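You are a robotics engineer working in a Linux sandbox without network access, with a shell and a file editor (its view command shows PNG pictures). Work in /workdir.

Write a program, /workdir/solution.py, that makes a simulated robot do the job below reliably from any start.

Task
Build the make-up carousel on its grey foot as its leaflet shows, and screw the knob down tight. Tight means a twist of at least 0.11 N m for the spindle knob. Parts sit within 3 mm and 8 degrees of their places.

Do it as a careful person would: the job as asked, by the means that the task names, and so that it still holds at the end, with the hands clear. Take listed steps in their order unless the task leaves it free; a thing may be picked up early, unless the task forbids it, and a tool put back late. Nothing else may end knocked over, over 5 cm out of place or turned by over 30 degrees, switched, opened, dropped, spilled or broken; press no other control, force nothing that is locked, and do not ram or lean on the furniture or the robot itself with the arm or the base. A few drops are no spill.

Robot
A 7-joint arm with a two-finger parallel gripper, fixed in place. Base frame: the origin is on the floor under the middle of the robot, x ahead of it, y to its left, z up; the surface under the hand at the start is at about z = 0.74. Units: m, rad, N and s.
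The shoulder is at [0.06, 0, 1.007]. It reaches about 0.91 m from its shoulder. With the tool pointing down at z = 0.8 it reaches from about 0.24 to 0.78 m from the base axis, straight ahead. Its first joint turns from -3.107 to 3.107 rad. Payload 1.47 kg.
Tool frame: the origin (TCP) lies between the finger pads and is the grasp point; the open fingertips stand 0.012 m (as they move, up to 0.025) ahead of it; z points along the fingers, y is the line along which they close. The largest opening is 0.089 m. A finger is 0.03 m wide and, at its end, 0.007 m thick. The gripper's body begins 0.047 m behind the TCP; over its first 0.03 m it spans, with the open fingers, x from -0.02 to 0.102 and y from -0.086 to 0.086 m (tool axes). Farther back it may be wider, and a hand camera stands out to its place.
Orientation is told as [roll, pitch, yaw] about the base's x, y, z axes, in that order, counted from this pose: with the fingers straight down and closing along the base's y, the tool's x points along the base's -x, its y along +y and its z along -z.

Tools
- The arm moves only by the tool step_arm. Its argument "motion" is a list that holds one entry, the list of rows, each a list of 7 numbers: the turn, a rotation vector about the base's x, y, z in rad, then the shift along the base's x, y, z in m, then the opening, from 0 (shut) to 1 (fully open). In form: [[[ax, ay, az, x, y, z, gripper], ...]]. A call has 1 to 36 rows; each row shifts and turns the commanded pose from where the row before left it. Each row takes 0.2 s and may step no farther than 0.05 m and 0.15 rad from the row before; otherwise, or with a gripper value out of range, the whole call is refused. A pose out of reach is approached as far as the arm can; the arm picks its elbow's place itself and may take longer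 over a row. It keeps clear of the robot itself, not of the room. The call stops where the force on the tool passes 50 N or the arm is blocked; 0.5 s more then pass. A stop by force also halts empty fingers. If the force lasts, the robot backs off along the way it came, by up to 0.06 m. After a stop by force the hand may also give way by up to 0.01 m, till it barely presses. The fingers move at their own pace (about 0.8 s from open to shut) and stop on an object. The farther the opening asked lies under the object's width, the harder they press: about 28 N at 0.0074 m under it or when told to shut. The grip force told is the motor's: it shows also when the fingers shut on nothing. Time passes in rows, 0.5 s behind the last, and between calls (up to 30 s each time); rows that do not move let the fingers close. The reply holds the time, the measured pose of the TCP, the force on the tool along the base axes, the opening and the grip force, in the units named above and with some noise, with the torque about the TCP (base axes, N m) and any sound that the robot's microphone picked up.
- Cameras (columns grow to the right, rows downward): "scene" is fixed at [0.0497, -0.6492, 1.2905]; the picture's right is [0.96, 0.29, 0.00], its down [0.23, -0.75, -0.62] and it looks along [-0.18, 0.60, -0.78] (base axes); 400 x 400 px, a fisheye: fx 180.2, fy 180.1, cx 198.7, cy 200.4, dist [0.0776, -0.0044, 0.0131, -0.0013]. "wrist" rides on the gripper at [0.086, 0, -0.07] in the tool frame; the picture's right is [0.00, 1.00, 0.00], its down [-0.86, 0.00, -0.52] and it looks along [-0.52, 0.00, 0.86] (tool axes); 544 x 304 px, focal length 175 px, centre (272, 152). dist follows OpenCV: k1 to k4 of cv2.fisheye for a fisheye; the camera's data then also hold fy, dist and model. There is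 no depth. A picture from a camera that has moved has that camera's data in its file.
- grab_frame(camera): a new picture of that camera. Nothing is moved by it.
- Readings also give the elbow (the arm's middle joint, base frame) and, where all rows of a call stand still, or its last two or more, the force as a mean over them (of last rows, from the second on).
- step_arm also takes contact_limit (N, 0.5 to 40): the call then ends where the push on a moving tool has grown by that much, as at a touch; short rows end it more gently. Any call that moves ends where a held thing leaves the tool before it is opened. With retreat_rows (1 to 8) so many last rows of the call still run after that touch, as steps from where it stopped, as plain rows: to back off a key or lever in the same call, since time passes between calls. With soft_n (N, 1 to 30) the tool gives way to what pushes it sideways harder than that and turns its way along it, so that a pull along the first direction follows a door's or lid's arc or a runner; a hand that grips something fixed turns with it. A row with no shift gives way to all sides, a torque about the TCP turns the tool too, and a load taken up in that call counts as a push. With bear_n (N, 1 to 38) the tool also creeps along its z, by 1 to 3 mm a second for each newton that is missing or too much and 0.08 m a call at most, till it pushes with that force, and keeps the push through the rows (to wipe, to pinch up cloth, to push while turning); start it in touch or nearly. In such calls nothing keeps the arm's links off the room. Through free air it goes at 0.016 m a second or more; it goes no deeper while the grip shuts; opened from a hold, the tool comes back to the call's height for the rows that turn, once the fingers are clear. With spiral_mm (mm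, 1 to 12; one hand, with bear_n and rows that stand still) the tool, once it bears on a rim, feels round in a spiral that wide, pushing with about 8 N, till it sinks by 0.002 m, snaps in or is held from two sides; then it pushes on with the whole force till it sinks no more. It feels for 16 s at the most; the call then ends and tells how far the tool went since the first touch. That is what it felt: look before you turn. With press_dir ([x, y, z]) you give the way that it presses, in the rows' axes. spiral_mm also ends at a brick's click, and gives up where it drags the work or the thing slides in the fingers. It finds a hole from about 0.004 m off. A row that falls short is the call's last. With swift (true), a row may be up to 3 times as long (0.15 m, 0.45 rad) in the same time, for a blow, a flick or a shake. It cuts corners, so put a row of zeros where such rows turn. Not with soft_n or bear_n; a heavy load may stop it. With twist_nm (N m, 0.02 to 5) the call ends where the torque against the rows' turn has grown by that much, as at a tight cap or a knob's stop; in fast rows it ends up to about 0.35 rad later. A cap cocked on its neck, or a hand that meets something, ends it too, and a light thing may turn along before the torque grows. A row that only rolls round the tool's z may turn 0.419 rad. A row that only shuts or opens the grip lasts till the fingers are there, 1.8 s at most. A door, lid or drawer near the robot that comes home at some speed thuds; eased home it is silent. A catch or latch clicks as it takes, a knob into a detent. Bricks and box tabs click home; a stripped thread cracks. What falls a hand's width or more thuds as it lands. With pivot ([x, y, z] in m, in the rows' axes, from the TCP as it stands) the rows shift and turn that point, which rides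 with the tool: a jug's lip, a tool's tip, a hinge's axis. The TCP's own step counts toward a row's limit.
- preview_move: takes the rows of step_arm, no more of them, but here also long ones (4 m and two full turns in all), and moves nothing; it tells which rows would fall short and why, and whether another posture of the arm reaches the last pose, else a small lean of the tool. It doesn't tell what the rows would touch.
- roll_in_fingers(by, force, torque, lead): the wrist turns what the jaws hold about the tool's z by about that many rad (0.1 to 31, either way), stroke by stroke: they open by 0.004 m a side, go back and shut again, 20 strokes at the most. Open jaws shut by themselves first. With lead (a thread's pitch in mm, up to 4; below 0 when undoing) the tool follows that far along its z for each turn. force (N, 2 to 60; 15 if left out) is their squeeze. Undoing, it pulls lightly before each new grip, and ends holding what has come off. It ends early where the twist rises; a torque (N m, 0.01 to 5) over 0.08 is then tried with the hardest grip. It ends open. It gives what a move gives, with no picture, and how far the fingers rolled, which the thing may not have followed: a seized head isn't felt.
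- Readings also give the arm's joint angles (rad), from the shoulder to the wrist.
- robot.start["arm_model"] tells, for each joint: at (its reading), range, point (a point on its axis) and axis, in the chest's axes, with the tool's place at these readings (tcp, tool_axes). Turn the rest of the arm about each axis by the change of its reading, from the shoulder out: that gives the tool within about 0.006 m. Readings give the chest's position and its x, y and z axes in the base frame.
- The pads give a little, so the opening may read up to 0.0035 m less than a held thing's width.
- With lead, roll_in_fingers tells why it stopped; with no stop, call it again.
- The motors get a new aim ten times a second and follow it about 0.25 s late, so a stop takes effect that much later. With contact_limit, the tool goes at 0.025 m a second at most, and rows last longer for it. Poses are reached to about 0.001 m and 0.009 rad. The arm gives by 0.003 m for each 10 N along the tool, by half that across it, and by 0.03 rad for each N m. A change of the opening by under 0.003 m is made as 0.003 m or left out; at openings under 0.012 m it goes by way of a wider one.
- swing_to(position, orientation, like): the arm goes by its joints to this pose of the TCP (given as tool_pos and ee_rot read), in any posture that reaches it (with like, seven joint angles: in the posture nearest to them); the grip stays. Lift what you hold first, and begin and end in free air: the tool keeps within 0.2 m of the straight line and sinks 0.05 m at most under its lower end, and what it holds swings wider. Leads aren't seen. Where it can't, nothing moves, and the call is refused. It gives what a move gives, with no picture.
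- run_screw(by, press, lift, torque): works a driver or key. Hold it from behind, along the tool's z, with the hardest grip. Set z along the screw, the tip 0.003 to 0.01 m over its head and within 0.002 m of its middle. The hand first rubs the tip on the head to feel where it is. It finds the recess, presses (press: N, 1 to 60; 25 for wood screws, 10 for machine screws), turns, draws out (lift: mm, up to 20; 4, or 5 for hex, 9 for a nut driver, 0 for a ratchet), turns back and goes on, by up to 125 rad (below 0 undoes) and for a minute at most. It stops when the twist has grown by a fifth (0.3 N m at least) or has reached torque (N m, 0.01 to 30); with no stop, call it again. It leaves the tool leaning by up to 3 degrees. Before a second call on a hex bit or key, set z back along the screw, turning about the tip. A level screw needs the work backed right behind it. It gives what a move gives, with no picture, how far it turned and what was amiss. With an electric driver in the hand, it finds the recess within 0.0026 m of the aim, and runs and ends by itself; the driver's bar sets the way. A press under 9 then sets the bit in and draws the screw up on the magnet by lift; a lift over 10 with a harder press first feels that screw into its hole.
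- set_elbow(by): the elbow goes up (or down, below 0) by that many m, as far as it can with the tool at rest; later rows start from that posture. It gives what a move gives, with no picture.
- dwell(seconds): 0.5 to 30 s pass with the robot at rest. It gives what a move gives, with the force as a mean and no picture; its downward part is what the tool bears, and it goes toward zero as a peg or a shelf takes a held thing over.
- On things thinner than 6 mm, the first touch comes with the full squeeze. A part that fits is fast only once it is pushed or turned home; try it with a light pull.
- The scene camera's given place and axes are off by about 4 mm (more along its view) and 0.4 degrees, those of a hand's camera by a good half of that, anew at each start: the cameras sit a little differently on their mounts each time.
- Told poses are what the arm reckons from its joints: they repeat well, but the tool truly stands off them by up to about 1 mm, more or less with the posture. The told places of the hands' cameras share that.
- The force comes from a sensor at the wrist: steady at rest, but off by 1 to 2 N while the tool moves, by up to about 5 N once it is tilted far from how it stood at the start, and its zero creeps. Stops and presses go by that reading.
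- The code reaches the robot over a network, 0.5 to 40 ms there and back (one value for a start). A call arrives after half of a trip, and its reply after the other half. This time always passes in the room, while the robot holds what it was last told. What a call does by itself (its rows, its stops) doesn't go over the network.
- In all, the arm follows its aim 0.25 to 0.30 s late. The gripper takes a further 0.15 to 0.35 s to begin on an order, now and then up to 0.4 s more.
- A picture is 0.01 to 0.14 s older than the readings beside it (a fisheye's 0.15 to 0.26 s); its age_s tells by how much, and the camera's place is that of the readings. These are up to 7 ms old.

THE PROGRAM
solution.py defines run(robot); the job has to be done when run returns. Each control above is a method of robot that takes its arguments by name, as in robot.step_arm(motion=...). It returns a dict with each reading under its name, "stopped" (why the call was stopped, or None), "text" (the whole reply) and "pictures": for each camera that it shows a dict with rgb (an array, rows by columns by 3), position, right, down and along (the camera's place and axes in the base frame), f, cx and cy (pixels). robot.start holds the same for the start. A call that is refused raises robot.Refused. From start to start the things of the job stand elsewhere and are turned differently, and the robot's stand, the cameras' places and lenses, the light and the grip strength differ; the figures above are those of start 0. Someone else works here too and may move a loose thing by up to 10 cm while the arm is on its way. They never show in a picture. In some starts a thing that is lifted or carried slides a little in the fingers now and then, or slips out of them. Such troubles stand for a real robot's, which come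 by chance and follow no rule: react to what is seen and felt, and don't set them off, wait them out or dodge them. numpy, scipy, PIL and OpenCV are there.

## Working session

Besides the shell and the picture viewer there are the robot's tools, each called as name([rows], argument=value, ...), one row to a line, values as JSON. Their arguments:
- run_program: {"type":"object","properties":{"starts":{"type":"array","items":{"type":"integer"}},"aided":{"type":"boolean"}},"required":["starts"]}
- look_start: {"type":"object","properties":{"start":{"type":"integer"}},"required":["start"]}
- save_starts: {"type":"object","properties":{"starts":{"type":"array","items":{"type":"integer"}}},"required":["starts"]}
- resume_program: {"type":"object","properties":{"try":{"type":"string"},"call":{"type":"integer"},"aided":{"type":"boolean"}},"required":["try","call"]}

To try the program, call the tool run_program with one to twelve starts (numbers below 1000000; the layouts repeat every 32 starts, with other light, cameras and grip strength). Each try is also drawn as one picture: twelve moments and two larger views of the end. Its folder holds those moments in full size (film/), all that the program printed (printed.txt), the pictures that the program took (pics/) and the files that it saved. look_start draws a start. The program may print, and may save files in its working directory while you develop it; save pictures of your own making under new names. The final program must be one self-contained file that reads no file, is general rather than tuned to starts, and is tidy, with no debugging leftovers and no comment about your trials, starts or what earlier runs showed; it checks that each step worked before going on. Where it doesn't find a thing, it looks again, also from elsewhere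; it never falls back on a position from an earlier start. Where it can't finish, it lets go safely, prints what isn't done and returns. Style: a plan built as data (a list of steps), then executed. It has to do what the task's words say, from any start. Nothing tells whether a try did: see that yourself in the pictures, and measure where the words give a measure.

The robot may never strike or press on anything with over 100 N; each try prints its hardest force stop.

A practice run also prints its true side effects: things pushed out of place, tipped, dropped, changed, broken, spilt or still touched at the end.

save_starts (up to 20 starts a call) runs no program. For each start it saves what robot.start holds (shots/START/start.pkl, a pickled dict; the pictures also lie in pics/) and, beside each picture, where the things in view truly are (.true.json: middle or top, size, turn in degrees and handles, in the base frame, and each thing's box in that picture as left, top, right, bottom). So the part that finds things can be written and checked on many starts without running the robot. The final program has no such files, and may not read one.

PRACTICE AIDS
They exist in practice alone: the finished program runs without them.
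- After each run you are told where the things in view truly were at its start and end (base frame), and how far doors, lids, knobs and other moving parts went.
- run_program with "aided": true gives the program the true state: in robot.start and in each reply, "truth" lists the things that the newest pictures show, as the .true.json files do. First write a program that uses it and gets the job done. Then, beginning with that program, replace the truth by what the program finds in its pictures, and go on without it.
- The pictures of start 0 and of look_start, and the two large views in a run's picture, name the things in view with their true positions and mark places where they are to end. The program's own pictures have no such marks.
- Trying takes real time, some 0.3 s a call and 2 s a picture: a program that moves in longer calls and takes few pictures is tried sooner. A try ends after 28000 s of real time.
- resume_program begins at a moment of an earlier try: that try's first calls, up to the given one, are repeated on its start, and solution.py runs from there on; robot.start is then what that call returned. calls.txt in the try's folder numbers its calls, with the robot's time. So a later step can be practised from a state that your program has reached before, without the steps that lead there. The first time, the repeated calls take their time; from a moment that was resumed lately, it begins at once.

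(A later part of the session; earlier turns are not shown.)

```bash
cd /workdir && cat src/e1_scene.py src/e2_locate.py src/f1_grasp.py
```

```text
# ---------------------------------------------------------------- finding things on the table

RACK_FLOOR, RACK_TOP, RIM = 5.0, 16.0, 8.0


class Grid:
    """Square cells over a piece of the table."""

    def __init__(self, middle, half, cell):
        self.cell, self.count = cell, 2 * int(half / cell) + 1
        self.corner = np.array(middle[:2], float) - cell * (self.count // 2)
        self.places = self.corner + cell * np.stack(np.meshgrid(*[np.arange(self.count)] * 2), -1)

    def cells(self, points):
        column, row = np.moveaxis(np.clip(np.round((points[..., :2] - self.corner) / self.cell).astype(int), 0, self.count - 1), -1, 0)
        return row, column

    def distances(self, point):
        return np.linalg.norm(self.places - point[:2], axis=-1)

    def distances_from(self, thing):
        """How far each cell is from what the thing covers, seen from above."""
        outline = cv2.convexHull(np.int32(self.cells(thing.pose(thing.shape.corners))[::-1]).T.copy())
        return self.cell * cv2.distanceTransform(cv2.fillConvexPoly(np.ones((self.count,) * 2, np.uint8), outline, 0), cv2.DIST_L2, 5)

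    def best(self, score):
        return self.places.reshape(-1, 2)[score.argmax()]

    def lay(self, view, image, height):
        """The image as it lies on the level plane that high over the table."""
        plane = np.c_[[self.cell, 0, 0], [0, self.cell, 0], np.r_[self.corner, TABLE + height] - view.pose.p]
        local = view.pose.R.T @ plane
        lens = np.array([[view.focal, 0, view.centre[0]], [0, view.focal, view.centre[1]], [0, 0, 1]])
        laid = cv2.warpPerspective(image.astype(np.float32), lens @ local, (self.count,) * 2, flags=cv2.INTER_LINEAR | cv2.WARP_INVERSE_MAP)
        steps = np.arange(self.count)
        return laid * (local[2, 0] * steps + local[2, 1] * steps[:, None] + local[2, 2] > 1)

    def agreed(self, views, test, height):
        """How much the views agree on a colour that passes the test at that height; near and steep views count most."""
        total = weight = 0.0
        for view in views:
            drop = max(view.pose.p[2] - TABLE - height, 1.0)
            share = self.lay(view, view.clear, height) * drop / np.hypot(self.distances(view.pose.p), drop) ** 3 * 400 ** 2
            total, weight = total + share * self.lay(view, view.image(test), height), weight + share
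        return (total / (weight + 0.15)).astype(np.float32)

    def mean_over(self, values, region):
        """The mean of values over a region about each cell; the region is a test of x and y."""
        x, y = np.meshgrid(*[self.cell * np.arange(-int(110 / self.cell), int(110 / self.cell) + 1)] * 2)
        kernel = region(x, y).astype(np.float32)
        rim = min(np.flatnonzero(kernel.any(0) | kernel.any(1))[0], len(kernel) - 1 - np.flatnonzero(kernel.any(0) | kernel.any(1))[-1])
        kernel = kernel[rim:len(kernel) - rim, rim:len(kernel) - rim]
        return cv2.filter2D(values, -1, kernel / kernel.sum())


def band(inner, outer, sector=None):
    def region(x, y):
        inside = (np.hypot(x, y) >= inner) & (np.hypot(x, y) <= outer)
        return inside if sector is None else inside & (np.abs(wrap(np.arctan2(y, x) - sector * np.pi / 4)) < 0.5)
    return region


def strip(yaw, x0, x1, y0, y1):
    def region(x, y):
        along, across = x * np.cos(yaw) + y * np.sin(yaw), y * np.cos(yaw) - x * np.sin(yaw)
        return (along >= x0) & (along <= x1) & (across >= y0) & (across <= y1)
    return region


# For each round part: its material, the height of its face, the ring that shows the material and the ring that does not.
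FACES = {
    FOOT: (Colour.grey, 12, (0, 64), (76, 88)), DISH: (Colour.green, 12, (0, 80), (92, 102)), DECK: (Colour.green, 10, (0, 66), (76, 84)),
    CUP: (Colour.pink, 45, (0, 18), (25, 32)), COLUMN: (Colour.white, 86, (7, 18), (24, 31)), COLLAR: (Colour.black, 10, (6, 13), (18, 25)),
    KNOB: (Colour.brass, 25, (0, 12), (20, 27)), BALL: (Colour.steel, 11, (0, 5.5), (11, 17))}


def likeness(grid, views, shape, table, lift=0.0):
    """For each cell, how much the views look as if the shape stood there (lift above the table), and with which yaw."""
    if shape is DIVIDER:
        white, rack = grid.agreed(views, Colour.white, 65), grid.agreed(views, Colour.brown, RACK_TOP)
        yaws = np.arange(32) * np.pi / 16
        scores = [grid.mean_over(white, strip(yaw, -34, 8, -2.5, 2.5))
                  - np.maximum(grid.mean_over(white, strip(yaw, -34, 8, 8, 16)), grid.mean_over(white, strip(yaw, -34, 8, -16, -8)))
                  - 0.3 * grid.mean_over(white, strip(yaw, -54, -40, -3, 3)) for yaw in yaws]
        scores = [score * step(grid.mean_over(rack, strip(yaw, -40, 40, -18, 18)), 0.0, 0.25) for score, yaw in zip(scores, yaws)]
        return np.max(scores, 0), yaws[np.argmax(scores, 0)]
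    material, height, inner, outer = FACES[shape]
    face, wood = grid.agreed(views, material, height + lift) * table, grid.agreed(views, Colour.wood, 0) * table
    round_it = np.sort([grid.mean_over(face, band(*outer, sector)) for sector in range(8)], 0)
    score = grid.mean_over(face, band(*inner)) - (round_it[-2:] if shape is BALL else round_it[-5:]).mean(0)
    about = band(shape.radius + 6, shape.radius + 36)
    in_the_open = step(grid.mean_over(wood, about) / (grid.mean_over(table, about) + 0.01), 0.1, 0.35)
    return score * in_the_open * grid.mean_over(table, band(0, 9)) ** 2, np.zeros(score.shape)


def table_top(grid, views):
    """The cells of the table: the rectangle about the largest stretch of wood, less its rim."""
    patches, count = ndimage.label(ndimage.binary_opening(grid.agreed(views, Colour.wood, 0) > 0.5, np.ones((3, 3))))
    table = np.zeros(patches.shape, np.uint8)
    if count:
        largest = patches == 1 + np.bincount(patches.ravel())[1:].argmax()
        outline = cv2.boxPoints(cv2.minAreaRect(np.argwhere(largest)[:, ::-1].astype(np.float32)))
        cv2.fillConvexPoly(table, np.round(outline).astype(np.int32), 1)
    return cv2.erode(table, disc(round(RIM / grid.cell))).astype(np.float32)


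def obstacle_heights(grid, views):
    """For each cell, the lowest height at which the views see past it, to the table or to a low wooden block."""
    heights = np.full((grid.count,) * 2, 300.0, np.float32)
    for level in (280, 250, 220, 200, 180, 160, 140, 120, 100, 85, 70, 55, 45, 35, 25, RACK_TOP):
        past = [(np.maximum(view.image(Colour.wood), view.image(Colour.brown)) > 0.5) * view.clear for view in views]
        heights[sum(grid.lay(view, image, level) for view, image in zip(views, past)) > 1.5] = level
    heights[(grid.agreed(views, Colour.wood, 0) > 0.5) & (grid.agreed(views, Colour.brown, RACK_TOP) < 0.3)] = 0
    return heights


# ---------------------------------------------------------------- finding a part that may lie in any way

PLATES = (FOOT, DISH, DECK)
ANY_WAY = (4, 4, 4, 0.15, 0.15, 0.15)
ORIENTATIONS = Rotation.create_group("I").as_matrix() @ turn([0.2, 0.13, 0.0])
FLIPS = [np.diag(signs) for signs in ((1, 1, 1), (1, -1, -1), (-1, -1, 1), (-1, 1, -1))]
AT_REST = FLIPS[:2] + [turn(np.pi / 2 * toward(k * np.pi / 6)) for k in range(12)]


def evidence(view, shape, known):
    """For each pixel: 1 where it shows the shape's material and no known thing explains that, -1 where the shape cannot be."""
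    material = cv2.dilate(step(view.image(Colour.glint), 0, 0.6), disc(4)) if shape is BALL else view.image(MAY_BE[shape.material])
    gain = 2 * material - 1
    for thing in known:
        covered = view.covered_by(thing)
        if covered.any():
            stands_out = thing.shape in PLATES and material[covered].mean() < 0.4
            gain[covered] = np.clip(gain[covered], -0.3, float(stands_out))
    return gain * view.clear


def likely_spots(grid, views, gains, shape, allowed):
    """The points over the grid at which the views agree best on something unexplained, the likeliest first."""
    heights = np.arange(3, 35 if shape is BALL else 170, 5)
    patch = band(0, min(0.7 * shape.radius, 25))
    scores = np.array([grid.mean_over(sum(grid.lay(view, gain, height) for view, gain in zip(views, gains)), patch) for height in heights])
    score = scores.max(0) * allowed
    while score.max() > 0.3:
        place = grid.best(score)
        yield np.r_[place, TABLE + heights[scores.argmax(0).flat[score.argmax()]]]
        score[grid.distances(place) < shape.radius + 20] = 0


def overlap(views, gains, points):
    """The evidence within the outline of the points, summed over the views."""
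    total = 0.0
    for view, gain in zip(views, gains):
        outline = cv2.convexHull(np.int32(8 * np.clip(view.project(points)[0], 0, np.subtract(gain.shape[::-1], 1))))
        left, top, width, height = cv2.boundingRect(outline // 8)
        mask = cv2.fillConvexPoly(np.zeros((height, width), np.float32), outline - [8 * left, 8 * top], 1.0, shift=3)
        total += float(np.vdot(mask, gain[top:top + height, left:left + width]))
    return total


def outline_poses(views, gains, shape, spot):
    """Poses near the spot in which the shape's outline covers the evidence well."""
    centre = Pose(-shape.height / 2 * UP)
    corners, arm = centre(shape.corners), np.hypot(shape.radius, shape.height / 2)

    def merit(pose):
        points = pose(corners)
        return overlap(views, gains, points) - 30 * max(0.0, TABLE - 1 - points[:, 2].min())

    def climb(best, size):
        for _ in range(5):
            before = best
            for nudge in size * np.vstack([np.eye(6), -np.eye(6)]):
                pose = Pose(best[1].p + nudge[:3], turn(1.5 * nudge[3:] / arm) @ best[1].R)
                best = max(best, (merit(pose), pose), key=lambda option: option[0])
            if best is before:
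                break
        return best

    options = [(merit(Pose(spot, R)), Pose(spot, R)) for R in ORIENTATIONS]
    for count, size in ((40, 0.16), (16, 0.08), (8, 0.04), (6, 0.02)):
        options = sorted([climb(option, size * arm) for option in sorted(options, key=lambda option: -option[0])[:count]], key=lambda option: -option[0])
    poses = [pose @ Pose(R=flip) for _, pose in options[:3] for flip in FLIPS[:4 if shape is DIVIDER else 2]]
    if shape in (KNOB, CUP, COLLAR):  # their outlines are nearly the same from all sides
        poses += [Pose(poses[0].p, R) for R in AT_REST]
    return [pose @ centre for pose in poses]


def locate(views, gains, shape, spot, others):
    """The part near the spot as the views show it, and the share of its edges that they confirm."""
    def refined(thing):
        (move,), (support,) = fit(views, [[thing]], ANY_WAY, others, (5, 4) + REACHES, Pose(thing.middle))
        return support, thing.carried_by(move)

    support, thing = max((refined(Thing(shape, pose)) for pose in outline_poses(views, gains, shape, spot)), key=lambda option: option[0])
    if shape.order == 4:
        turns = [yaw * thing.pose.R[:, 2] for yaw in np.arange(15) * np.pi / 30]
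        support, thing = refined(thing.carried_by(search(views, [thing], 1, turns, others)))
    return thing, support


def locate_ball(views, gains, spot):
    """The ball near the spot, and how clearly it shows; its glint seems to lie half its radius over its middle."""
    grid, heights = Grid(spot, 20, 1.0), np.arange(12, 36, 2)
    glints = [cv2.GaussianBlur(cv2.dilate(view.image(Colour.glint) * (gain > 0), disc(1)), (0, 0), 1.5) for view, gain in zip(views, gains)]
    seen = np.sort([[grid.lay(view, glint, height) for view, glint in zip(views, glints)] for height in heights], 1)
    scores = (seen[:, :-1].sum(1) + 0.3 * seen[:, -1]) / (len(views) - 0.7)
    level = scores.max((1, 2)).argmax()
    lift = heights[level] - 1.5 * BALL.radius
    return Thing(BALL, standing(grid.best(scores[level]), 0.0, TABLE + lift * (lift > 3))), scores.max()


# ---------------------------------------------------------------- choosing poses for the hand

class Grip(NamedTuple):
    width: float  # of what lies between the pads
    play: float  # how much wider the jaws stand on the way in
    squeeze: float  # how much narrower they are told to shut
    level: float  # the height of the gripped spot on the part
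    depth: float  # how far the fingertips reach below that spot
    rim: float = 0.0  # the radius of the wall, for parts that are taken by their wall


GRIPS = {
    BALL: Grip(16, 14, 9, 8, 6), DISH: Grip(3, 15, 3, 16, 9, 83.5), COLUMN: Grip(39, 18, 9, 73, 15),
    DIVIDER: Grip(4, 14, 4, 48, 12), DECK: Grip(3, 14, 3, 12, 5, 67.9), COLLAR: Grip(27.5, 16, 9, 6, 4.2),
    KNOB: Grip(29.6, 16, 9, 18, 8), CUP: Grip(38, 16, 9, 36, 11)}
LENGTHWISE, CROSSWISE = Grip(71.5, 13, 9, 28, 8), Grip(59.7, 14, 9, 30, 8)  # for a divider that lies flat
HEADINGS = np.arange(24) * np.pi / 12
STRAIGHT = [(0.0, slide) for slide in (0, -9, 9)]  # ways to take a part: the pitch and the slide
STYLES = STRAIGHT + [(pitch, 0) for pitch in np.radians([-12, 12, -24, 24, -36, 36, -46, 46, -56])] + [(0.63, 7), (0.8, 3), (-0.8, -6)]
MARGINS, CRAMPED = (-6, -2, 2, 4, 8, 12, 18), (np.inf, 24.0, 15.0, 8.0, 3.0, 1.0, 0.3, 0.0)
CARRY_HEIGHT, LOOK_HEIGHT, CLEARANCE, MOST_ROLL, MOST_LEAN = 175.0, 130.0, 28.0, 0.6, 1.05
MOST_AZIMUTH = 1.75  # farther back, the arm comes near the mast of its stand


def grip_of(held):
    """The grip for a part that is given in the tool's axes."""
    return (LENGTHWISE, GRIPS[DIVIDER], CROSSWISE)[np.abs(held.pose.R[1]).argmax()] if held.shape is DIVIDER else GRIPS[held.shape]


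def uphill(across):
    """The steepest direction in the plane of pads that close along across."""
    return unit(UP - across[2] * across + 1e-9)


def pinches(thing):
    """The ways to pinch a thing: the grip, the spot between the pads and the line along which they close."""
    grip, pose = GRIPS[thing.shape], thing.pose
    if thing.shape is DIVIDER:
        for side in (1, -1):
            yield grip, thing.middle + (grip.level - DIVIDER.height / 2) * uphill(pose.R[:, 1]), side * pose.R[:, 1]
            if abs(pose.R[2, 1]) > 0.4:
                yield LENGTHWISE, pose(LENGTHWISE.level * UP), side * pose.R[:, 0]
                yield CROSSWISE, pose([-8, 0, CROSSWISE.level]), side * pose.R[:, 2]
    elif pose.tilt < 1 or not grip.rim:
        level_line = bearing(pose.R[2]) + np.pi / 2 if pose.tilt > 0.01 else 0.0
        for across in np.array([pose.R @ toward(level_line + heading) for heading in HEADINGS]):
            for side in (-1, 1) if grip.rim else (0,):
                yield grip, pose(grip.level * UP) + side * grip.rim * across, across


def grasps(thing, pitch, slide=0.0):
    """The tool poses that take the thing with the fingers swung by pitch and slid sideways along their pads."""
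    sine, lowest = abs(np.sin(pitch)), max(TABLE, thing.heights[0])
    for grip, spot, across in pinches(thing):
        if abs(across[2]) < MOST_ROLL:
            depth = min(grip.depth, spot[2] - lowest - 0.7)
            inset = min(15.0, max(depth, 0.0) / max(2 * sine, 1e-6))
            pad = [np.sign(pitch) * (15 - inset), 0, fingertip(grip.width) - (depth - inset * sine) / np.cos(pitch)]
            R = np.c_[np.cross(uphill(across), across), across, -uphill(across)] @ turn([0, -pitch, 0])
            yield Pose(spot - R @ pad + slide * (2.2 if grip is GRIPS[DIVIDER] else 1) * R[:, 0], R)


def resting_poses(places, upright, held):
    """The poses in which a held part can be put down at the places, standing or else lying."""
    rest, shape = Pose(), held.shape
    if not upright:
        axis = held.pose.R[:, 0 if grip_of(held) is CROSSWISE else 2]
        askew = np.arctan2(axis[0], -axis[2])
        tipped = held.carried_by(Pose(R=hand_axes(0.0, np.copysign(np.pi / 2, askew) - askew)))
        rest = tipped.pose.shifted(-np.r_[tipped.middle[:2], tipped.heights[0]])
    hand = (rest @ held.pose.inverse())(hand_points(grip_of(held).width))
    fall = 3.0 if upright and shape.height > shape.radius else 12.0  # allowed where the fingertips reach the table first
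    rest = rest.raised(np.clip(1.0 - hand[:, 2].min(), 0, fall))
    return [standing(place, yaw) @ rest for place in places for yaw in HEADINGS]


def fingertips_on(point):
    """The tool poses in which the shut fingers touch the point from above."""
    for heading in HEADINGS:
        for pitch, roll in ((0, 0), (0.2, 0), (0.4, 0), (-0.2, 0), (0, 0.3), (0, -0.3)):
            R = hand_axes(heading, pitch, roll)
            yield Pose(point - R @ [-15 * np.sign(R[2, 0].round(3)), -7 * np.sign(R[2, 1].round(3)), fingertip(0.0)], R)


@lru_cache
def hand_points(*openings):
    blocks = {block for opening in openings for block in hand_blocks(opening)}
    return np.vstack([block_points(block, 5.0 if block[1][4] > -150 else 10.0) for block in blocks])


def forearm_points(pose):
    wrist = Posture(pose).wrist
    along = unit(SHOULDER - wrist)
    across = unit(np.cross(along, UP))
    distance, angle = [values.reshape(-1, 1) for values in np.meshgrid(np.arange(-50, 250, 10.0), np.linspace(-1.5, 1.5, 17))]
    return wrist + distance * along + 62 * (np.sin(angle) * across - np.cos(angle) * UP)


class Room:
    """How high all that stands on the table is, widened by each of the margins; below zero, what is only roughly known shrinks."""

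    def __init__(self, grid, ground, things, bad_poses):
        self.grid, self.bad_poses, known = grid, bad_poses, np.zeros_like(ground)
        for thing in things:
            points = thing.points
            np.maximum.at(known, grid.cells(points), points[:, 2] + 1 - TABLE)
        self.widened = [cv2.dilate(np.maximum(ground, known), disc(round(margin / grid.cell))) if margin > 0
                        else np.maximum(cv2.erode(ground, disc(round(-margin / grid.cell))) + margin, known) for margin in MARGINS]

    def gap(self, points):
        """By how many of the margins the points stay clear."""
        cells, above = self.grid.cells(points), points[:, 2] - TABLE
        return sum(bool((heights[cells] < above).all()) for heights in self.widened)

    def is_roomy(self, pose):
        """Whether the open hand can stand there, well clear of everything."""
        return Posture(pose).allowed(5) and self.gap(np.vstack([pose(hand_points(FULL_OPENING)), forearm_points(pose)])) == len(MARGINS)

    def lifted(self, way, points, floor):
        """The way, raised till the points (in the tool's axes) pass well over everything and no lower than floor; it never dips."""
        needs = []
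        for pose in way:
            moved = np.vstack([pose(points), forearm_points(pose)])
            needs.append(pose.p[2] + (np.maximum(self.widened[-1][self.grid.cells(moved)] + CLEARANCE, floor) + TABLE - moved[:, 2]).max())
        needs = ndimage.maximum_filter1d(needs, 3)
        needs[0], needs[-1] = max(needs[0], way[0].p[2]), max(needs[-1], way[-1].p[2])
        heights = np.minimum(np.maximum.accumulate(needs), np.maximum.accumulate(needs[::-1])[::-1])
        return [pose.at_height(z) for pose, z in zip(way, heights)]

    def cost(self, pose, hand, top):
        """How awkward it is for the hand to come straight down to the pose from the height top."""
        low, high = Posture(pose), Posture(pose.at_height(top))
        if not (low.allowed(0) and high.allowed(0)) or -pose.R[2, 2] < np.cos(MOST_LEAN):
            return np.inf
        cramped = CRAMPED[self.gap(np.vstack([pose(hand), forearm_points(pose)]))]
        failed = sum(np.linalg.norm(bad.p - pose.p) < 40 and np.trace(bad.R.T @ pose.R) > 2.7 for bad in self.bad_poses)
        strained = (0.15 * abs(low.hand_roll) + 3 * max(0.0, abs(low.hand_roll) - 2.6) + 2 * max(0.0, abs(low.forearm_roll) - 1)
                    + 0.1 * max(0.0, 15 - min(low.spare, high.spare)) + 10 * max(0.0, abs(azimuth(pose.p)) - MOST_AZIMUTH))
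        return cramped + strained + 5 * failed + 8 * abs(pose.R[2, 1])

    def grasp_cost(self, tool, grip):
        return self.cost(tool, hand_points(grip.width, grip.width + grip.play), max(tool.p[2] + LOOK_HEIGHT, TABLE + 200))

    def seat_costs(self, held, seats):
        """How awkward it is to bring a held part down to each of the seats, which are poses of the part."""
        width, back = grip_of(held).width, held.pose.inverse()
        hand = hand_points(width, width + 8)
        return np.array([self.cost(seat @ back, hand, TABLE + CARRY_HEIGHT + (seat @ back).p[2] - seat.p[2]) for seat in seats])

    def righting_cost(self, lying):
        """How awkward it is to take a lying part with the hand leaning toward its top, so that it can then be stood up."""
        tools = [tool for pitch in (-0.8, 0.8) for tool in grasps(lying, pitch) if tool.R[:, 2] @ lying.pose.R[:, 2] < -0.6]
        return min([50.0] + [self.grasp_cost(tool, grip_of(lying.carried_by(tool.inverse()))) for tool in tools])
```

```bash
cd /workdir && cat src/f2_scene.py src/z_debug.py
```

```text
# ---------------------------------------------------------------- what is known of the table

KIT = {DISH: 1, DECK: 1, CUP: 4, COLUMN: 1, DIVIDER: 4, COLLAR: 1, KNOB: 1, BALL: 6}
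LIKELY = {FOOT: 0.6, DISH: 0.62, DECK: 0.35, CUP: 0.45, COLUMN: 0.42, DIVIDER: 0.3, COLLAR: 0.3, KNOB: 0.3, BALL: 0.25}


def round_the_axis(radius, z, degrees):
    return [Pose(R=spin(angle)) @ Pose([radius, 0, z]) for angle in np.radians(degrees)]


def yaw_turns(yaws):
    return [yaw * UP for yaw in yaws]


def nearest(views, point, count):
    shown = [view for view in views if view.shows(view.project(point[None])[0]).all()] or views
    return sorted(shown, key=lambda view: apart(view.pose.p, point))[:count]


def glint_at(view, ball):
    """How clearly the view shows the glint of a steel ball there."""
    pixels, depth = view.project(ball.middle[None])
    offsets = 5 * view.focal / depth[0] * (np.argwhere(disc(4)) / 4 - 1)
    return float(view.pick(view.image(Colour.glint), pixels + offsets).max())


def hidden(thing, view, others):
    """Whether much of the thing is out of view or behind the others."""
    points = thing.points[::1 + len(thing.shape.cloud) // 100]
    offsets = points - view.pose.p
    met = [depths(view.pose.p, unit(offsets), other) < np.linalg.norm(offsets, axis=1) for other in others]
    if met and np.any(met, 0).mean() > (0.25 if thing.shape is BALL else 0.6):
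        return True
    return view.shows(view.project(points)[0]).mean() < (0.7 if thing.shape is BALL else 0.25)


class Scene:
    def __init__(self):
        self.carousel = None  # the pose of the foot; once the column is on, it turns with the column
        self.built = [Thing(FOOT, Pose())]  # in the carousel's axes
        self.loose = []
        self.lost = None  # a part that has gone astray, as it was last known
        self.mistakes, self.missed = [], []  # things that a close look did not find, and those that a passing look did not
        self.bad_poses = []  # tool poses that did not work
        self.grid = self.table = self.ground = self.fixtures = None  # ground and fixtures: the heights of all else, now and at first

    def has(self, shape):
        return sum(thing.shape is shape for thing in self.built)

    def in_seat(self, step):
        return next((thing for thing in self.built if thing.shape is step.shape and apart(thing.pose.p, step.seat.p) < 5), None)

    def turn_carousel_to(self, yaw):
        """Turns the carousel's axes, while all that is built stays where it is."""
        change = Pose(R=spin(yaw - self.carousel.yaw))
        self.carousel, self.built = self.carousel @ change, [thing.carried_by(change.inverse()) for thing in self.built]

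    def placed(self):
        """The parts of the carousel that may show."""
        return [thing.carried_by(self.carousel) for thing in self.built if thing.shape is not BALL or not self.has(DISH)]

    def things(self):
        return self.loose + self.placed()

    def missing(self, shape):
        return KIT[shape] - sum(thing.shape is shape for thing in self.loose + self.built)

    def neighbours(self, thing):
        """What may hide edges of a thing or show beside them."""
        return [other for other in self.things() if other is not thing and apart(other.pose.p, thing.pose.p) < 130]

    def room(self, but=None, more=()):
        return Room(self.grid, self.ground, [thing for thing in self.things() if thing is not but] + list(more), self.bad_poses)

    def on_table(self, grid):
        return self.table[self.grid.cells(grid.places)]

    def gone(self, thing, view):
        """Whether the view shows the bare table where the thing should be."""
        wood, material = view.share(thing, Colour.wood), view.share(thing, MAY_BE[thing.shape.material])
        if wood is None:
            return False
        bare = min(wood, 1.05 - material) > 0.27 if thing.shape in (*PLATES, CUP) else wood - 4 * material > 0.5
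        others = [other for other in self.things() if apart(other.pose.p, thing.pose.p) > 15 and thing.shape not in PLATES]
        return bare and not hidden(thing, view, others)

    def moved(self, views):
        """The things that one of the views misses, but for those that were missed before and then found in their place."""
        return [thing for thing in self.loose + self.placed()[:1] if thing not in self.missed and any(self.gone(thing, view) for view in views)]

    def update(self, views):
        """Takes the table, the carousel, the loose parts and all else that is in the way from views of the whole table."""
        self.grid = self.grid or Grid(self.carousel.p, 720, 2.0)
        coarse = Grid(self.grid.corner + 720, 720, 4.0)
        cells = coarse.cells(self.grid.places)
        self.table = table_top(coarse, views)[cells]
        heights = obstacle_heights(coarse, views)[cells] * self.table
        self.loose = [thing for thing in self.loose if not any(self.gone(thing, view) for view in views)]
        self.find_carousel(views)
        self.find_parts(views, cv2.erode(heights, disc(6)) < 200)
        for thing in self.things():
            spread = self.grid.distances_from(thing) < (22 if thing.shape is DIVIDER else 10)
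            before = RACK_TOP * (thing.shape is DIVIDER) if self.ground is None else np.minimum(self.ground[spread], RACK_TOP)
            heights[spread] = np.minimum(heights[spread], before)
        self.ground = cv2.morphologyEx(cv2.morphologyEx(heights, cv2.MORPH_CLOSE, disc(4)), cv2.MORPH_OPEN, disc(2))
        self.fixtures = self.ground if self.fixtures is None else np.minimum(self.fixtures, self.ground)

    def find_carousel(self, views, others=()):
        """Looks for the carousel about its last place, by the colour of its uppermost plate and then by its edges."""
        plate, before = [thing for thing in self.built if thing.shape in PLATES][-1], self.carousel
        grid, views = Grid(before.p, 250, 2.5), nearest(views, before.p, 4)
        score = likeness(grid, views, plate.shape, self.on_table(grid), plate.pose.p[2])[0] * (grid.distances(before.p) < 125)
        found = []
        for start, span, yaws in ((before, 5, 0.06 * np.arange(-2, 3)), (standing(grid.best(score), before.yaw), 12, 0.07 * np.arange(-8, 9))):
            self.carousel = start
            found.append((self.fit_carousel(views, span, yaws, others), self.carousel))
        self.carousel = max(found, key=lambda option: option[0])[1]

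    def fit_carousel(self, views, span, yaws, others=()):
        """Brings the carousel's pose up to date; tells what share of its edges the views confirm."""
        self.carousel = search(views, self.placed(), span, yaw_turns(yaws), others) @ self.carousel
        (move,), (support,) = fit(views, [self.placed()], (2, 2, 1e-3, 1e-5, 1e-5, 0.05), others, REACHES[2:])
        self.carousel = move @ self.carousel
        return support

    def find_parts(self, views, allowed):
        grid = Grid(self.carousel.p, 720, 2.5)
        allowed = allowed[self.grid.cells(grid.places)] * (grid.distances(SHOULDER) < 930)
        for shape in filter(self.missing, KIT):
            score, yaws = likeness(grid, views, shape, self.on_table(grid))
            new = []
            for _ in range(self.missing(shape)):
                free = self.unclaimed(grid, score * allowed, shape)
                if free.max() > LIKELY[shape]:
                    new.append(Thing(shape, standing(grid.best(free), yaws.flat[free.argmax()], TABLE + RACK_FLOOR * (shape is DIVIDER))))
                    self.loose.append(new[-1])
            way = sum(thing.pose.R[:, 0] for thing in new)
            for thing in new if shape is not BALL else ():
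                span, yaws_to_try = 9, np.arange(15) * np.pi / 30 if shape.order == 4 else (0, -0.1, 0.1)[:1 + 2 * shape.order]
                if shape is DIVIDER and thing.pose.R[:, 0] @ way < 0:  # all stand the same way round in their rack
                    thing.pose, span = thing.pose @ Pose(R=spin(np.pi)), 28
                thing.pose = self.fitted(thing, nearest(views, thing.pose.p, 4), span, yaws_to_try)[0]

    def unclaimed(self, grid, score, shape):
        """The score without the places that other things take up, and lowered where it has misled before."""
        score = score.copy()
        for thing in self.things():
            if DIVIDER in (shape, thing.shape):
                score[grid.distances_from(thing) < (20 if shape is DIVIDER else shape.radius + 6)] = 0
            else:
                score[grid.distances(thing.middle) < shape.radius + thing.shape.radius - 4] = 0
        for thing in self.mistakes:
            score[grid.distances(thing.pose.p) < 12] *= 0.6 if thing.shape is shape else 1
        return score

    def fitted(self, thing, views, span, yaws=(0,)):
        """The thing's pose within span of where it was, and how well the views confirm it."""
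        if thing.shape is BALL:
            grid = Grid(thing.pose.p, 60, 1.0)
            score = likeness(grid, views, BALL, self.on_table(grid))[0] * (grid.distances(thing.pose.p) < span + 3)
            if thing.pose.p[2] == TABLE and score.max() > 0.35:
                return standing(grid.best(score), thing.pose.yaw), score.max()
            return thing.pose, 0.4 * glint_at(views[-1], thing)
        others = self.neighbours(thing)
        thing = thing.carried_by(search(views, [thing], span, yaw_turns(yaws), others))
        (move,), (support,) = fit(views, [[thing]], others=others, reaches=REACHES[2:])
        return move @ thing.pose, support

    def evidence(self, views, shape):
        """What the views show of a stray part; only pixels with the open table behind them count."""
        gains = []
        for view in views:
            rays = view.rays(np.indices(view.clear.shape)[::-1].reshape(2, -1).T)
            cells = {z: self.grid.cells(view.pose.p + rays * (TABLE + z - view.pose.p[2]) / np.minimum(rays[:, 2:], -0.05)) for z in (0, 30, 60, 100)}
            open_table = self.table[cells[0]] * np.all([self.fixtures[cells[z]] < z + 30 for z in cells], 0)
            gains.append(evidence(view, shape, self.things()) * open_table.reshape(view.clear.shape))
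        return gains

    def stray_spots(self, shape, views, near, reach):
        grid = Grid(near, reach, 4.0)
        allowed = self.on_table(grid) * (grid.distances(near) < reach)
        return likely_spots(grid, views, self.evidence(views, shape), shape, allowed)

    def find_stray(self, shape, views, spot):
        """The part that the close views show near the spot, if any, and the share of its edges that they confirm."""
        gains = self.evidence(views, shape)
        if shape is BALL:
            return locate_ball(views, gains, spot)
        others = [thing for thing in self.things() if apart(thing.middle, spot) < 130 + shape.radius]
        thing, support = locate(views, gains, shape, spot, others)
        if shape is COLLAR and thing.pose.tilt > np.pi / 2:  # it is the same either way up
            thing.pose = thing.pose @ Pose(shape.height * UP, FLIPS[1])
        if thing.pose.tilt < 0.05:
            thing.pose = standing(thing.middle, thing.pose.yaw, thing.pose.p[2])
        if thing.heights[0] < TABLE + 2:
            thing.pose = thing.pose.at_height(TABLE) if thing.pose.tilt == 0 else thing.pose.raised(TABLE - thing.heights[0])
        return thing, support

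    def claim_seats(self, steps, views):
        """Counts a part as built for each of the steps whose seat, thought to be empty, shows one."""
        for step in steps:
            if self.missing(step.shape) and not self.in_seat(step):
                self.built.append(Thing(step.shape, step.seat))
                if not self.seated(self.built[-1], views):
                    self.built.pop()

    def seated(self, part, views):
        """Whether the views show a built part in its seat."""
        *others, part = [thing.carried_by(self.carousel) for thing in sorted(self.built, key=lambda thing: thing is part)]
        if part.shape is BALL:
            glints = [glint_at(view, part) for view in views if not hidden(part, view, others)]
            return bool(glints) and np.mean(glints) > 0.5
        options = []
        for lift in (0, 5, 10, 15)[:2 * len(views) - 1]:
            start = Thing(part.shape, part.pose.raised(lift))
            (move,), (support,) = fit(views, [[start]], (2, 2, 3, 0.05, 0.05, 0.1), others)
            options.append((support, start.carried_by(move)))
        support, seen = max(options, key=lambda option: option[0])
        return support > 0.3 and np.linalg.norm(seen.middle - part.middle) < 2.5 and seen.pose.tilt < 0.07

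    def open_space(self, but=None):
        """For each cell, how far it is from all that stands on the table and from the table's edge."""
        free = (self.ground < 5) * self.table
        for thing in self.things():
            if thing is not but:
                free[self.grid.distances_from(thing) == 0] = 0
        return cv2.distanceTransform(np.uint8(free), cv2.DIST_L2, 3) * self.grid.cell

    def way_out(self, thing):
        """The short shift along the table that gives the thing the most room."""
        space, points = np.minimum(self.open_space(thing), 40), thing.points
        return max((35 * toward(heading) for heading in HEADINGS),
                   key=lambda shift: sum(np.sqrt(space[self.grid.cells(points + share * shift)]).mean() for share in (0.25, 0.5, 1)))

    def free_places(self, shape, near):
        """Places on the open table, well within reach and away from the carousel, the roomiest first."""
        grid, space = self.grid, self.open_space() - shape.radius
        merit = (np.minimum(space, 70) - 0.03 * grid.distances(near) - 0.5 * np.maximum(0, np.abs(grid.distances(SHOULDER) - 540) - 100)
                 - np.maximum(0, 190 + shape.radius - grid.distances(self.carousel.p)) - 1e3 * (space < 10))
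        for _ in range(8):
            place = grid.best(merit)
            merit[grid.distances(place) < 40] = -np.inf
            yield place


# ---- development only
import pickle, time, traceback, sys
np.set_printoptions(suppress=True, precision=2, linewidth=200)
SHOTS = []
STOP_ON_LOSS = True
NAMES = {shape.name: shape for shape in KIT}
def _fmt(x):
    if isinstance(x, Thing): return f"{x.shape.name} {_fmt(x.pose)}"
    if isinstance(x, Pose): return f"{x.p.round(2)} r{turn_vector(x.R).round(3).tolist()}"
    if isinstance(x, View) or (isinstance(x, list) and x and isinstance(x[0], View)): return ""
    if isinstance(x, (float, np.floating)): return f"{x:.2f}"
    return str(x)
def _truth(b, shape, near):
    T = [t for t in (getattr(b, 'truth', None) or []) if t['name'].split()[-1] == shape.name]
    if not T: return ""
    c = near(shape.height / 2 * UP)
    t = min(T, key=lambda t: np.linalg.norm(1000 * np.array(t['centre']) - c))
    return f" | err {(c - 1000 * np.array(t['centre'])).round(1)} mytilt {np.degrees(near.tilt):.0f} yaw {np.degrees(wrap(near.yaw - np.radians(t['yaw']), 2 * np.pi / shape.order)) if shape.order else 0:.0f} tilt {t['tilt']}"
def _note(b, *what):
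    extra, s = "", b.scene
    if what[0] in ("sight", "stray", "set down"): extra = _truth(b, what[1].shape, what[1].pose)
    if what[0] in ("gripped", "hold"): extra = _truth(b, what[1].shape, b.arm.pose @ what[1].pose)
    if what[0] == "carousel": extra = _truth(b, COLUMN if s.has(COLUMN) else FOOT, what[1] @ Pose(32 * UP * s.has(COLUMN)))
    if what[0] == "seated": extra = _truth(b, s.built[-1].shape, s.carousel @ s.built[-1].pose)
    if what[0] == "surveyed":
        extra = f"missing { {k.name: s.missing(k) for k in KIT if s.missing(k)} } moved {[t.shape.name for t in s.moved(what[1])]} carousel {_fmt(s.carousel)}"
        MAPS.append((len(SHOTS), s.ground.astype(np.uint16), s.table.astype(bool), s.grid.corner))
    if what[0] == "LOST": b.lost = what[1].shape.name
    if what[0] == "TROUBLE": extra = " || " + str([l for l in b.arm.reply["text"].splitlines() if "reach" in l or "stop" in l])[:200]
    LOG.write(f"[{b.arm.reply['clock']:.0f} #{len(SHOTS) - 1} c{CALLS[0]}] " + " ".join(map(_fmt, what)) + extra + "\n"); LOG.flush()
Builder.note = _note
_seated = Scene.seated
def _s(s, part, views):
    r = _seated(s, part, views)
    if not r or len(views) > 1: B.note("UNSEATED" if not r else "SEATED", part.shape.name, len(views), _truth(B, part.shape, s.carousel @ part.pose))
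    return r
Scene.seated = _s
MAPS = []
def _picture(b):
    r = b.robot.grab_frame(camera="wrist"); b.truth = r.get("truth")
    f = sys._getframe(1); tag = []
    while f and f.f_code.co_name != "carry_out": tag.append(f.f_code.co_name); f = f.f_back
    SHOTS.append(dict(pic=r["pictures"]["wrist"], truth=b.truth, tag=tag[:4], call=CALLS[0], reply={k: v for k, v in {**b.arm.reply, **r}.items() if k not in ("truth", "pictures", "text")}, state=_state(b)))
    return {**b.arm.reply, "pictures": r["pictures"]}
def _state(b):
    P = lambda p: (p.p.copy(), p.R.copy()); s = b.scene
    if not hasattr(b, "camera"): return None
    return dict(carousel=s.carousel and P(s.carousel), built=[(t.shape.name, P(t.pose)) for t in s.built], loose=[(t.shape.name, P(t.pose)) for t in s.loose],
                held=b.held and (b.held.shape.name, P(b.held.pose)), seat=P(b.camera.seat), wood=b.camera.wood, jaws=b.arm.jaws)
Builder.picture = _picture
_init = Builder.__init__
def _new(b, robot):
    global B
    B = b; _init(b, robot)
Builder.__init__ = _new
CALLS = [0]
class _Counting:
    def __init__(self, robot): self.robot = robot
    def __getattr__(self, name):
        value = getattr(self.robot, name)
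        if name in ("start", "Refused"): return value
        def call(**kw):
            try: r = value(**kw)
            except self.robot.Refused as e: LOG.write(f"   refused {name} {np.round(kw['position'], 2) if name == 'swing_to' else ''} {str(e)[-60:]}\n"); raise
            CALLS[0] += 1
            if r.get("sound") or "sound" in r.get("text", ""): LOG.write(f"   SOUND c{CALLS[0]} {[l for l in r['text'].splitlines() if 'sound' in l]}\n")
            return r
        return call
_run = run
def run(robot):
    global LOG
    LOG = open("log.txt", "w"); t0 = time.process_time()
    try: _run(_Counting(robot))
    except BaseException: print(traceback.format_exc()[-40:]); LOG.write(traceback.format_exc())
    LOG.write(f"cpu {time.process_time() - t0:.0f}\n")
    pickle.dump(dict(shots=SHOTS, maps=MAPS), open("shots.pkl", "wb"))
```

```bash
cd /workdir && sed -n 1,340p src/g_build.py
```

```text
# ---------------------------------------------------------------- the builder

SURVEY_HEIGHT = 1070.0
THREAD_PITCH = 1.25
CARRY_STRIDE = 22.0
UPRIGHT_REACH = 672.0  # how far from the shoulder a part can be carried with the fingers straight down
ATTEMPTS = 12
AWKWARD = 9.0  # a grasp that costs more is taken only for want of a better one
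CONFIRMED = 0.14  # the least share of a thing's edges that a picture must show


def same_shape_turns(shape):
    return HEADINGS[::24 // shape.order] if shape.order else HEADINGS


class Builder:
    def __init__(self, robot):
        self.robot, self.arm, self.scene = robot, Arm(robot), Scene()
        self.held = None  # in the tool's axes
        self.surveys = 0
        self.camera = Camera(self.picture())

    def note(self, *what):
        pass

    # -------- looking

    def picture(self):
        return {**self.arm.reply, "pictures": self.robot.grab_frame(camera="wrist")["pictures"]}

    def look(self):
        return View(self.picture(), self.camera)

    def in_hand(self):
        return [self.held.carried_by(self.arm.pose)] if self.held else []

    def overview(self, radius, side):
        arm = self.arm
        if arm.aim.p[2] < SURVEY_HEIGHT - 20:
            arm.follow(line(arm.aim, arm.aim.at_height(SURVEY_HEIGHT)))
        for farther in (0, 50, 100):
            lean = np.interp(radius + farther, (380, 580), (0.15, 0.4))
            if arm.swing(polar(radius + farther, side, SURVEY_HEIGHT, hand_axes(side + np.pi, -lean))):
                break
        arm.rest()
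        picture = self.picture()
        self.camera.learn_wood(picture["pictures"]["wrist"]["rgb"])
        return picture

    def find_foot(self, step):
        """Looks to one side after the other till the foot shows."""
        first, pictures, grid = azimuth(self.arm.pose.p), [], Grid(SHOULDER, 900, 4.0)
        for radius in (380, 520):
            for side in first + np.radians([0, 30, 60, -30, -60, 90, 120, -90]):
                pictures.append(self.overview(radius, np.clip(side, -2.6, 2.6)))
                score, _ = likeness(grid, [View(picture, self.camera) for picture in pictures], FOOT, np.ones((grid.count,) * 2, np.float32))
                if score.max() > LIKELY[FOOT]:
                    self.scene.carousel = standing(grid.best(score))
                    return
        raise Trouble("the foot is not to be seen")

    def survey(self):
        """Looks over the table, each time from other places, for the parts and for what is in the way."""
        self.arm.jaws = FULL_OPENING
        middle, wider = azimuth(self.scene.carousel.p) + np.radians((0, 11, -11)[self.surveys % 3]), 1 + 0.15 * (self.surveys % 4 > 1)
        places = [(380, side) for side in (50, 20, -10, -40, -70)] + [(580, side) for side in (-60, -42, -24, -6, 12, 30)]
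        pictures = [self.overview(radius, middle + wider * np.radians(side)) for radius, side in places]
        views = [View(picture, self.camera) for picture in pictures]
        if not self.surveys:
            fit(views, [], reaches=(7, 6, 5, 4, 3, 2, 1.5), camera_slack=(3, 3, 3, 1e-6, 1e-6, 1e-6))
        self.surveys += 1
        self.scene.update(views)
        self.note("surveyed", views)
        return views

    def take_stock(self, step):
        """Finds all parts, then learns from the foot, the dish and the deck how the camera sits on its mount."""
        scene, views = self.scene, self.survey()
        if scene.moved(views) or any(map(scene.missing, KIT)):
            views = self.survey()
        close = []
        for angle in (np.pi, np.pi / 3, 5 * np.pi / 3):
            self.travel(Pose(scene.carousel.p + 190 * UP, hand_axes(azimuth(scene.carousel.p) + angle)))
            close.append(self.look())
            self.check_scene(close[-1])
        if scene.fit_carousel(close, 10, np.arange(12) * np.pi / 36) < CONFIRMED:
            raise Trouble("the foot does not show clearly")
        large = [[Thing(thing.shape, scene.fitted(thing, views, 6)[0])] for thing in scene.loose if thing.shape in (DISH, DECK)]
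        (move, *_), support = fit(views + close, [scene.placed()] + large, (3, 3, 0.5, 1e-5, 1e-5, 0.05), reaches=(3, 3, 2.5, 2.5, *REACHES[2:]),
                                  camera_slack=(2.5, 2.5, 2.5, 0.005, 0.005, 0.005))
        scene.carousel = (move @ scene.carousel).at_height(TABLE)
        self.note("carousel", scene.carousel, support[0])

    def look_round(self, point, distance, first=np.pi / 3):
        """Views of the point from three sides, each from about that far or as near as there is room."""
        room, side, views = self.scene.room(), azimuth(point), []
        self.arm.jaws = FULL_OPENING
        for angle in sorted(first + np.arange(3) * 2 * np.pi / 3, reverse=bool(self.arm.twist > np.pi)):
            axes = [turn(lean * toward(side - np.pi / 2)) @ hand_axes(side + angle) for lean in (0, 0.2, -0.2, 0.4, -0.4, 0.6, 0.8)]
            poses = [Pose(point - (distance + back) * R[:, 2], R) for back in (0, 40, 80, 120) for R in axes]
            for pose in islice((pose for pose in poses if room.is_roomy(pose)), 2):
                try:
                    self.travel(pose)
                except Trouble:
                    continue
                views.append(self.look())
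                break
        if len(views) < 2:
            raise Trouble("the camera cannot get there")
        return views

    def seek(self, shape, views, near, reach):
        """Has a close look wherever the views show something like a missing part."""
        best = (None, 0.3)
        for spot in islice(self.scene.stray_spots(shape, views, near, reach), 3):
            with suppress(Trouble):
                found = self.scene.find_stray(shape, self.look_round(spot, 70 + shape.radius, 0.7), spot)
                self.note("stray", *found, spot)
                best = max(best, found, key=lambda option: option[1])
            if best[1] > 0.42:
                break
        if best[0]:
            self.scene.loose.append(best[0])

    def seek_lost(self):
        """Looks for a part where it went astray; one that fell over the carousel may have gone into a seat by itself."""
        scene, lost = self.scene, self.scene.lost
        if lost and scene.missing(lost.shape):
            steps = [step for step in PLAN if step.shape is lost.shape and step.action is Builder.put_in]
            over_carousel = apart(lost.middle, scene.carousel.p) < 100
            place = scene.carousel(steps[0].seat.p[2] * UP) if over_carousel else np.r_[lost.middle[:2], TABLE + 20]
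            views = self.look_round(place, 170)
            if over_carousel:
                scene.find_carousel(views)
                scene.claim_seats(steps, views)
            if scene.missing(lost.shape):
                self.seek(lost.shape, views, place, 170)

    def give_up_on(self, thing, why):
        self.scene.loose.remove(thing)
        self.scene.lost = thing
        raise Trouble(f"the {thing.shape.name} {why}")

    def check_scene(self, view):
        for thing in self.scene.moved([view]):
            self.scene.missed.append(thing)
            raise Trouble(f"the {thing.shape.name} is not where it was")

    def sight(self, thing, views):
        """Measures anew where a loose thing is: roughly in the first view, closely in the second."""
        scene, first = self.scene, len(views) == 1
        if hidden(thing, views[-1], scene.neighbours(thing)):
            return
        yaws = (0, -0.1, 0.1) if thing.shape.order and first else (0,)
        if thing.shape is DIVIDER:  # it takes both views to tell where it stands along its length
            pose, support = scene.fitted(thing, views, 6 if first else 11, yaws)
        else:
            pose, support = scene.fitted(thing, views[-1:], 10 if first else 4, yaws)
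        self.note("sight", Thing(thing.shape, pose), support)
        doubts = sum(other.shape is thing.shape and apart(other.middle, thing.middle) < 15 for other in scene.mistakes)
        least = CONFIRMED + 0.13 * 0.6 ** doubts * (not first and thing.shape not in (BALL, DIVIDER))  # a toppled part fits a little
        if support < least or scene.gone(Thing(thing.shape, pose), views[-1]):
            scene.mistakes.append(thing)
            self.give_up_on(thing, "is not where it was")
        thing.pose = pose
        self.check_scene(views[-1])

    def measure_carousel(self, view):
        scene, before = self.scene, self.scene.carousel
        support = scene.fit_carousel([view], 3, 0.06 * np.arange(-2, 3), self.in_hand())
        self.note("carousel", scene.carousel, support)
        if support < CONFIRMED or scene.gone(scene.placed()[0], view):
            scene.carousel = before
            raise Trouble("the carousel is not where it was")

    # -------- moving

    def carried_points(self):
        hand = hand_points(self.arm.jaws)
        return np.vstack([hand, self.held.pose(self.held.shape.cloud[::3])]) if self.held else hand

    def travel(self, goal):
        """Up, over and down to the goal; a part is carried gently and no higher than the way asks for."""
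        arm, room, points = self.arm, self.scene.room(), self.carried_points()
        for pull, share in ((None, 1), (0, 1), (100, 1), (0, 0.5), (100, 0.5), (0, 0), (100, 0), (200, 0)):
            corners = [arm.aim, goal]
            if pull is not None:  # a way round, nearer to the shoulder and with less of a lean
                radius = max(260.0, min(apart(pose.p, SHOULDER) for pose in corners) - pull)
                corners[1:1] = [polar(radius, azimuth(pose.p), pose.p[2], turn((share - 1) * heading_and_lean(pose.R)[1]) @ pose.R) for pose in corners]
            way = [arm.aim] + arc(arm.aim, corners[1], arm.twist)
            for here, there in zip(corners[1:], corners[2:]):
                way += arc(here, there, twist(here))
            way = room.lifted(way, points, 0.0 if self.held else CARRY_HEIGHT)
            if is_passable(way):
                arm.go(line(arm.aim, way[0]), slack=12.0)
                arm.straighten()
                stride = CARRY_STRIDE if self.held else ROW_SHIFT
                arm.go([pose for here, there in zip([arm.aim, *way[1:]], way[1:]) for pose in line(here, there, stride)], slack=12.0)
                arm.straighten()
                return arm.go_straight(goal)
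        raise Trouble("there is no clear way")

    # -------- taking a part

    def best_grasp(self, things, seats=None, styles=STYLES, more=()):
        """The cheapest (cost, thing, tool pose) that takes one of the things and, where seats tells them for a hold, also puts it there."""
        best, whole_room = (np.inf, None, None), self.scene.room()
        for thing in things:
            room, far = self.scene.room(thing, more), 0.1 * apart(thing.middle, self.scene.carousel.p) * (thing.shape is DIVIDER and len(things) > 1)
            for pitch, slide in styles:
                unusual, known, options = far + 4 * abs(pitch) * (thing.pose.tilt < 0.3) + 0.5 * (pitch != 0) + 0.3 * abs(slide), {}, []
                if unusual >= best[0]:
                    continue
                for tool in grasps(thing, pitch, slide):
                    held = thing.carried_by(tool.inverse())
                    options.append((unusual + room.grasp_cost(tool, grip_of(held)), tool, held))
                for cost, tool, held in sorted(options, key=lambda option: option[0]):
                    if cost >= best[0]:
                        break
                    if seats:
                        key = tuple(np.round(np.r_[held.pose.p, held.pose.R[:, 2], held.pose.R[0] * thing.shape.order], 1))
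                        if key not in known:
                            known[key] = whole_room.seat_costs(held, seats(held)).min() + 2 * (np.pi - held.pose.tilt) * (thing.pose.tilt >= 0.3)
                        cost += known[key]
                    if cost < best[0]:
                        best = (cost, thing, tool)
        return best

    def take(self, thing, tool):
        """Looks at the thing from high and from low, then grips it with the tool at about that pose and lifts it."""
        arm, scene, shape = self.arm, self.scene, thing.shape
        if tool is None:
            self.give_up_on(thing, "is out of the hand's reach")
        hold, grip = thing.pose.inverse() @ tool, grip_of(thing.carried_by(tool.inverse()))
        arm.jaws = grip.width + grip.play
        scene.bad_poses.append(tool)
        aside = 60 * tool.R[:, 1] * np.sign(tool.R[:, 1] @ (scene.carousel.p - tool.p)) * (grip is GRIPS[DIVIDER])
        self.travel(self.clear_above(tool.raised(LOOK_HEIGHT).shifted(aside)))
        views = [self.look()]
        self.sight(thing, views)
        up = uphill(tool.R[:, 1])
        back = up * (thing.heights[1] + 14 - tool(hand_points(grip.width))[:, 2].min()) / up[2]
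        above = (thing.pose @ hold).shifted(back)
        arm.go(line(arm.aim, above.at_height(arm.aim.p[2])) + line(above.at_height(arm.aim.p[2]), above))
        views.append(self.look())
        self.sight(thing, views)
        tool = thing.pose @ hold
        arm.go_straight(tool.shifted(back))
        touched = not arm.feel(tool, 5.0, 3.0)
        if touched: self.note("touched", arm.pose.p[2] - tool.p[2], arm.force, arm.reply["stopped"])
        if arm.pose.p[2] > tool.p[2] + min(grip.depth - 1.2, 5.0):
            self.give_up_on(thing, "is in the way of the fingers")
        if touched:
            arm.go_straight(arm.pose.raised(0.7))
        arm.set_jaws(grip.width - grip.squeeze)
        scene.loose.remove(thing)
        self.held = thing.carried_by(arm.pose.inverse())
        self.held.pose.p[1] -= 0 if grip.rim else self.held.pose(grip.level * UP)[1]
        self.check_opening()
        if shape is not BALL:
            self.measure_hold(self.look(), scene.neighbours(thing))
        arm.go_straight(arm.aim.raised(20), 7.0)
        self.check_opening()
        scene.bad_poses.pop()

    def clear_above(self, pose):
        room = self.scene.room()
        return next((pose.raised(by) for by in range(0, 100, 20) if room.gap(pose.raised(by)(self.carried_points())) >= len(MARGINS) - 1), pose.raised(100))

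    def measure_hold(self, view, others):
        """Finds where the closing fingers have pushed the part, which still stands where it stood."""
        gripped = self.held.carried_by(view.tool)
        slack = (0.3, 0.5, 1e-3, 1e-5, 1e-5, 0.01) if gripped.shape is DIVIDER else (2, 2, 1e-3, 1e-5, 1e-5, 0.05)
        if gripped.shape is not DIVIDER:
            gripped = gripped.carried_by(search([view], [gripped], 3, others=others))
        (move,), (support,) = fit([view], [[gripped]], slack, others, REACHES[2:], Pose(gripped.pose.p, spin(heading_and_lean(view.tool.R)[0])))
        self.held = gripped.carried_by(view.tool.inverse() @ move)
        self.note("gripped", self.held, support)

    def holds(self):
        return self.arm.opening > 1.2 and -3.0 < self.arm.opening - grip_of(self.held).width < 3.5

    def check_opening(self):
        if not self.holds():
            raise Trouble(f"the {self.held.shape.name} is not in the fingers")

    def check_hold(self, view):
        """Follows the part where it has slid down in the fingers."""
        self.check_opening()
        if self.held.shape not in (BALL, DIVIDER):
            held, lifts = self.held.carried_by(view.tool), np.arange(-18, 4.1, 0.5)
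            merits = height_merits(view, held, self.scene.placed(), lifts)
            lift = lifts[merits.argmax()]
            if abs(lift) > 2 and merits.max() > 1.1 * merits[np.abs(lifts) < 1.6].max():
                self.held = held.carried_by(view.tool.inverse() @ Pose(lift * UP))
            self.note("hold", self.held, lift, merits.max(), merits[np.abs(lifts) < 1.6].max())

    def let_go(self):
        grip, self.held = grip_of(self.held), None
        self.open_and_rise(grip)

    def open_and_rise(self, grip):
        self.arm.set_jaws(grip.width + 9)
        self.arm.go_straight(self.arm.aim.raised(30), 10.0)

    # -------- making room

    def set_down(self):
        """Stands the held part on a free spot of the table; where the hand cannot lean so far, it is laid on its side."""
        arm, scene, held = self.arm, self.scene, self.held
        room, places = scene.room(), list(scene.free_places(held.shape, arm.pose.p))
        for upright in (True, False):
            seats = resting_poses(places, upright, held)
            costs = room.seat_costs(held, seats) + np.linspace(0, 1.5, len(seats))
            if costs.min() < np.inf:
                break
        else:
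            raise Trouble(f"there is no room to set the {held.shape.name} down")
        if not upright:
            costs += [room.righting_cost(Thing(held.shape, seat)) if cost < np.inf else 0.0 for seat, cost in zip(seats, costs)]
        seat = seats[costs.argmin()]
        thing, tool = Thing(held.shape, seat.at_height(TABLE) if upright else seat), seat @ held.pose.inverse()
        self.travel(tool.raised(35))
        self.check_opening()
        arm.feel(tool.raised(-6), 3.0)
        self.let_go()
        scene.loose.append(thing)
        self.note("set down", thing)
        if thing.pose.tilt > 0:
            self.give_up_on(thing, "is only half turned over")
        return thing

    def way_aside(self, thing):
        """The cost and the tool pose of a grasp that lets the part be stood on the open table, or at least be laid there."""
        places = list(self.scene.free_places(thing.shape, thing.pose.p))[::3]
        cost, _, tool = self.best_grasp([thing], partial(resting_poses, places, True))
        if cost > AWKWARD and thing.pose.tilt > 0.3:
            other_cost, _, other_tool = self.best_grasp([thing], partial(resting_poses, places, False))
```

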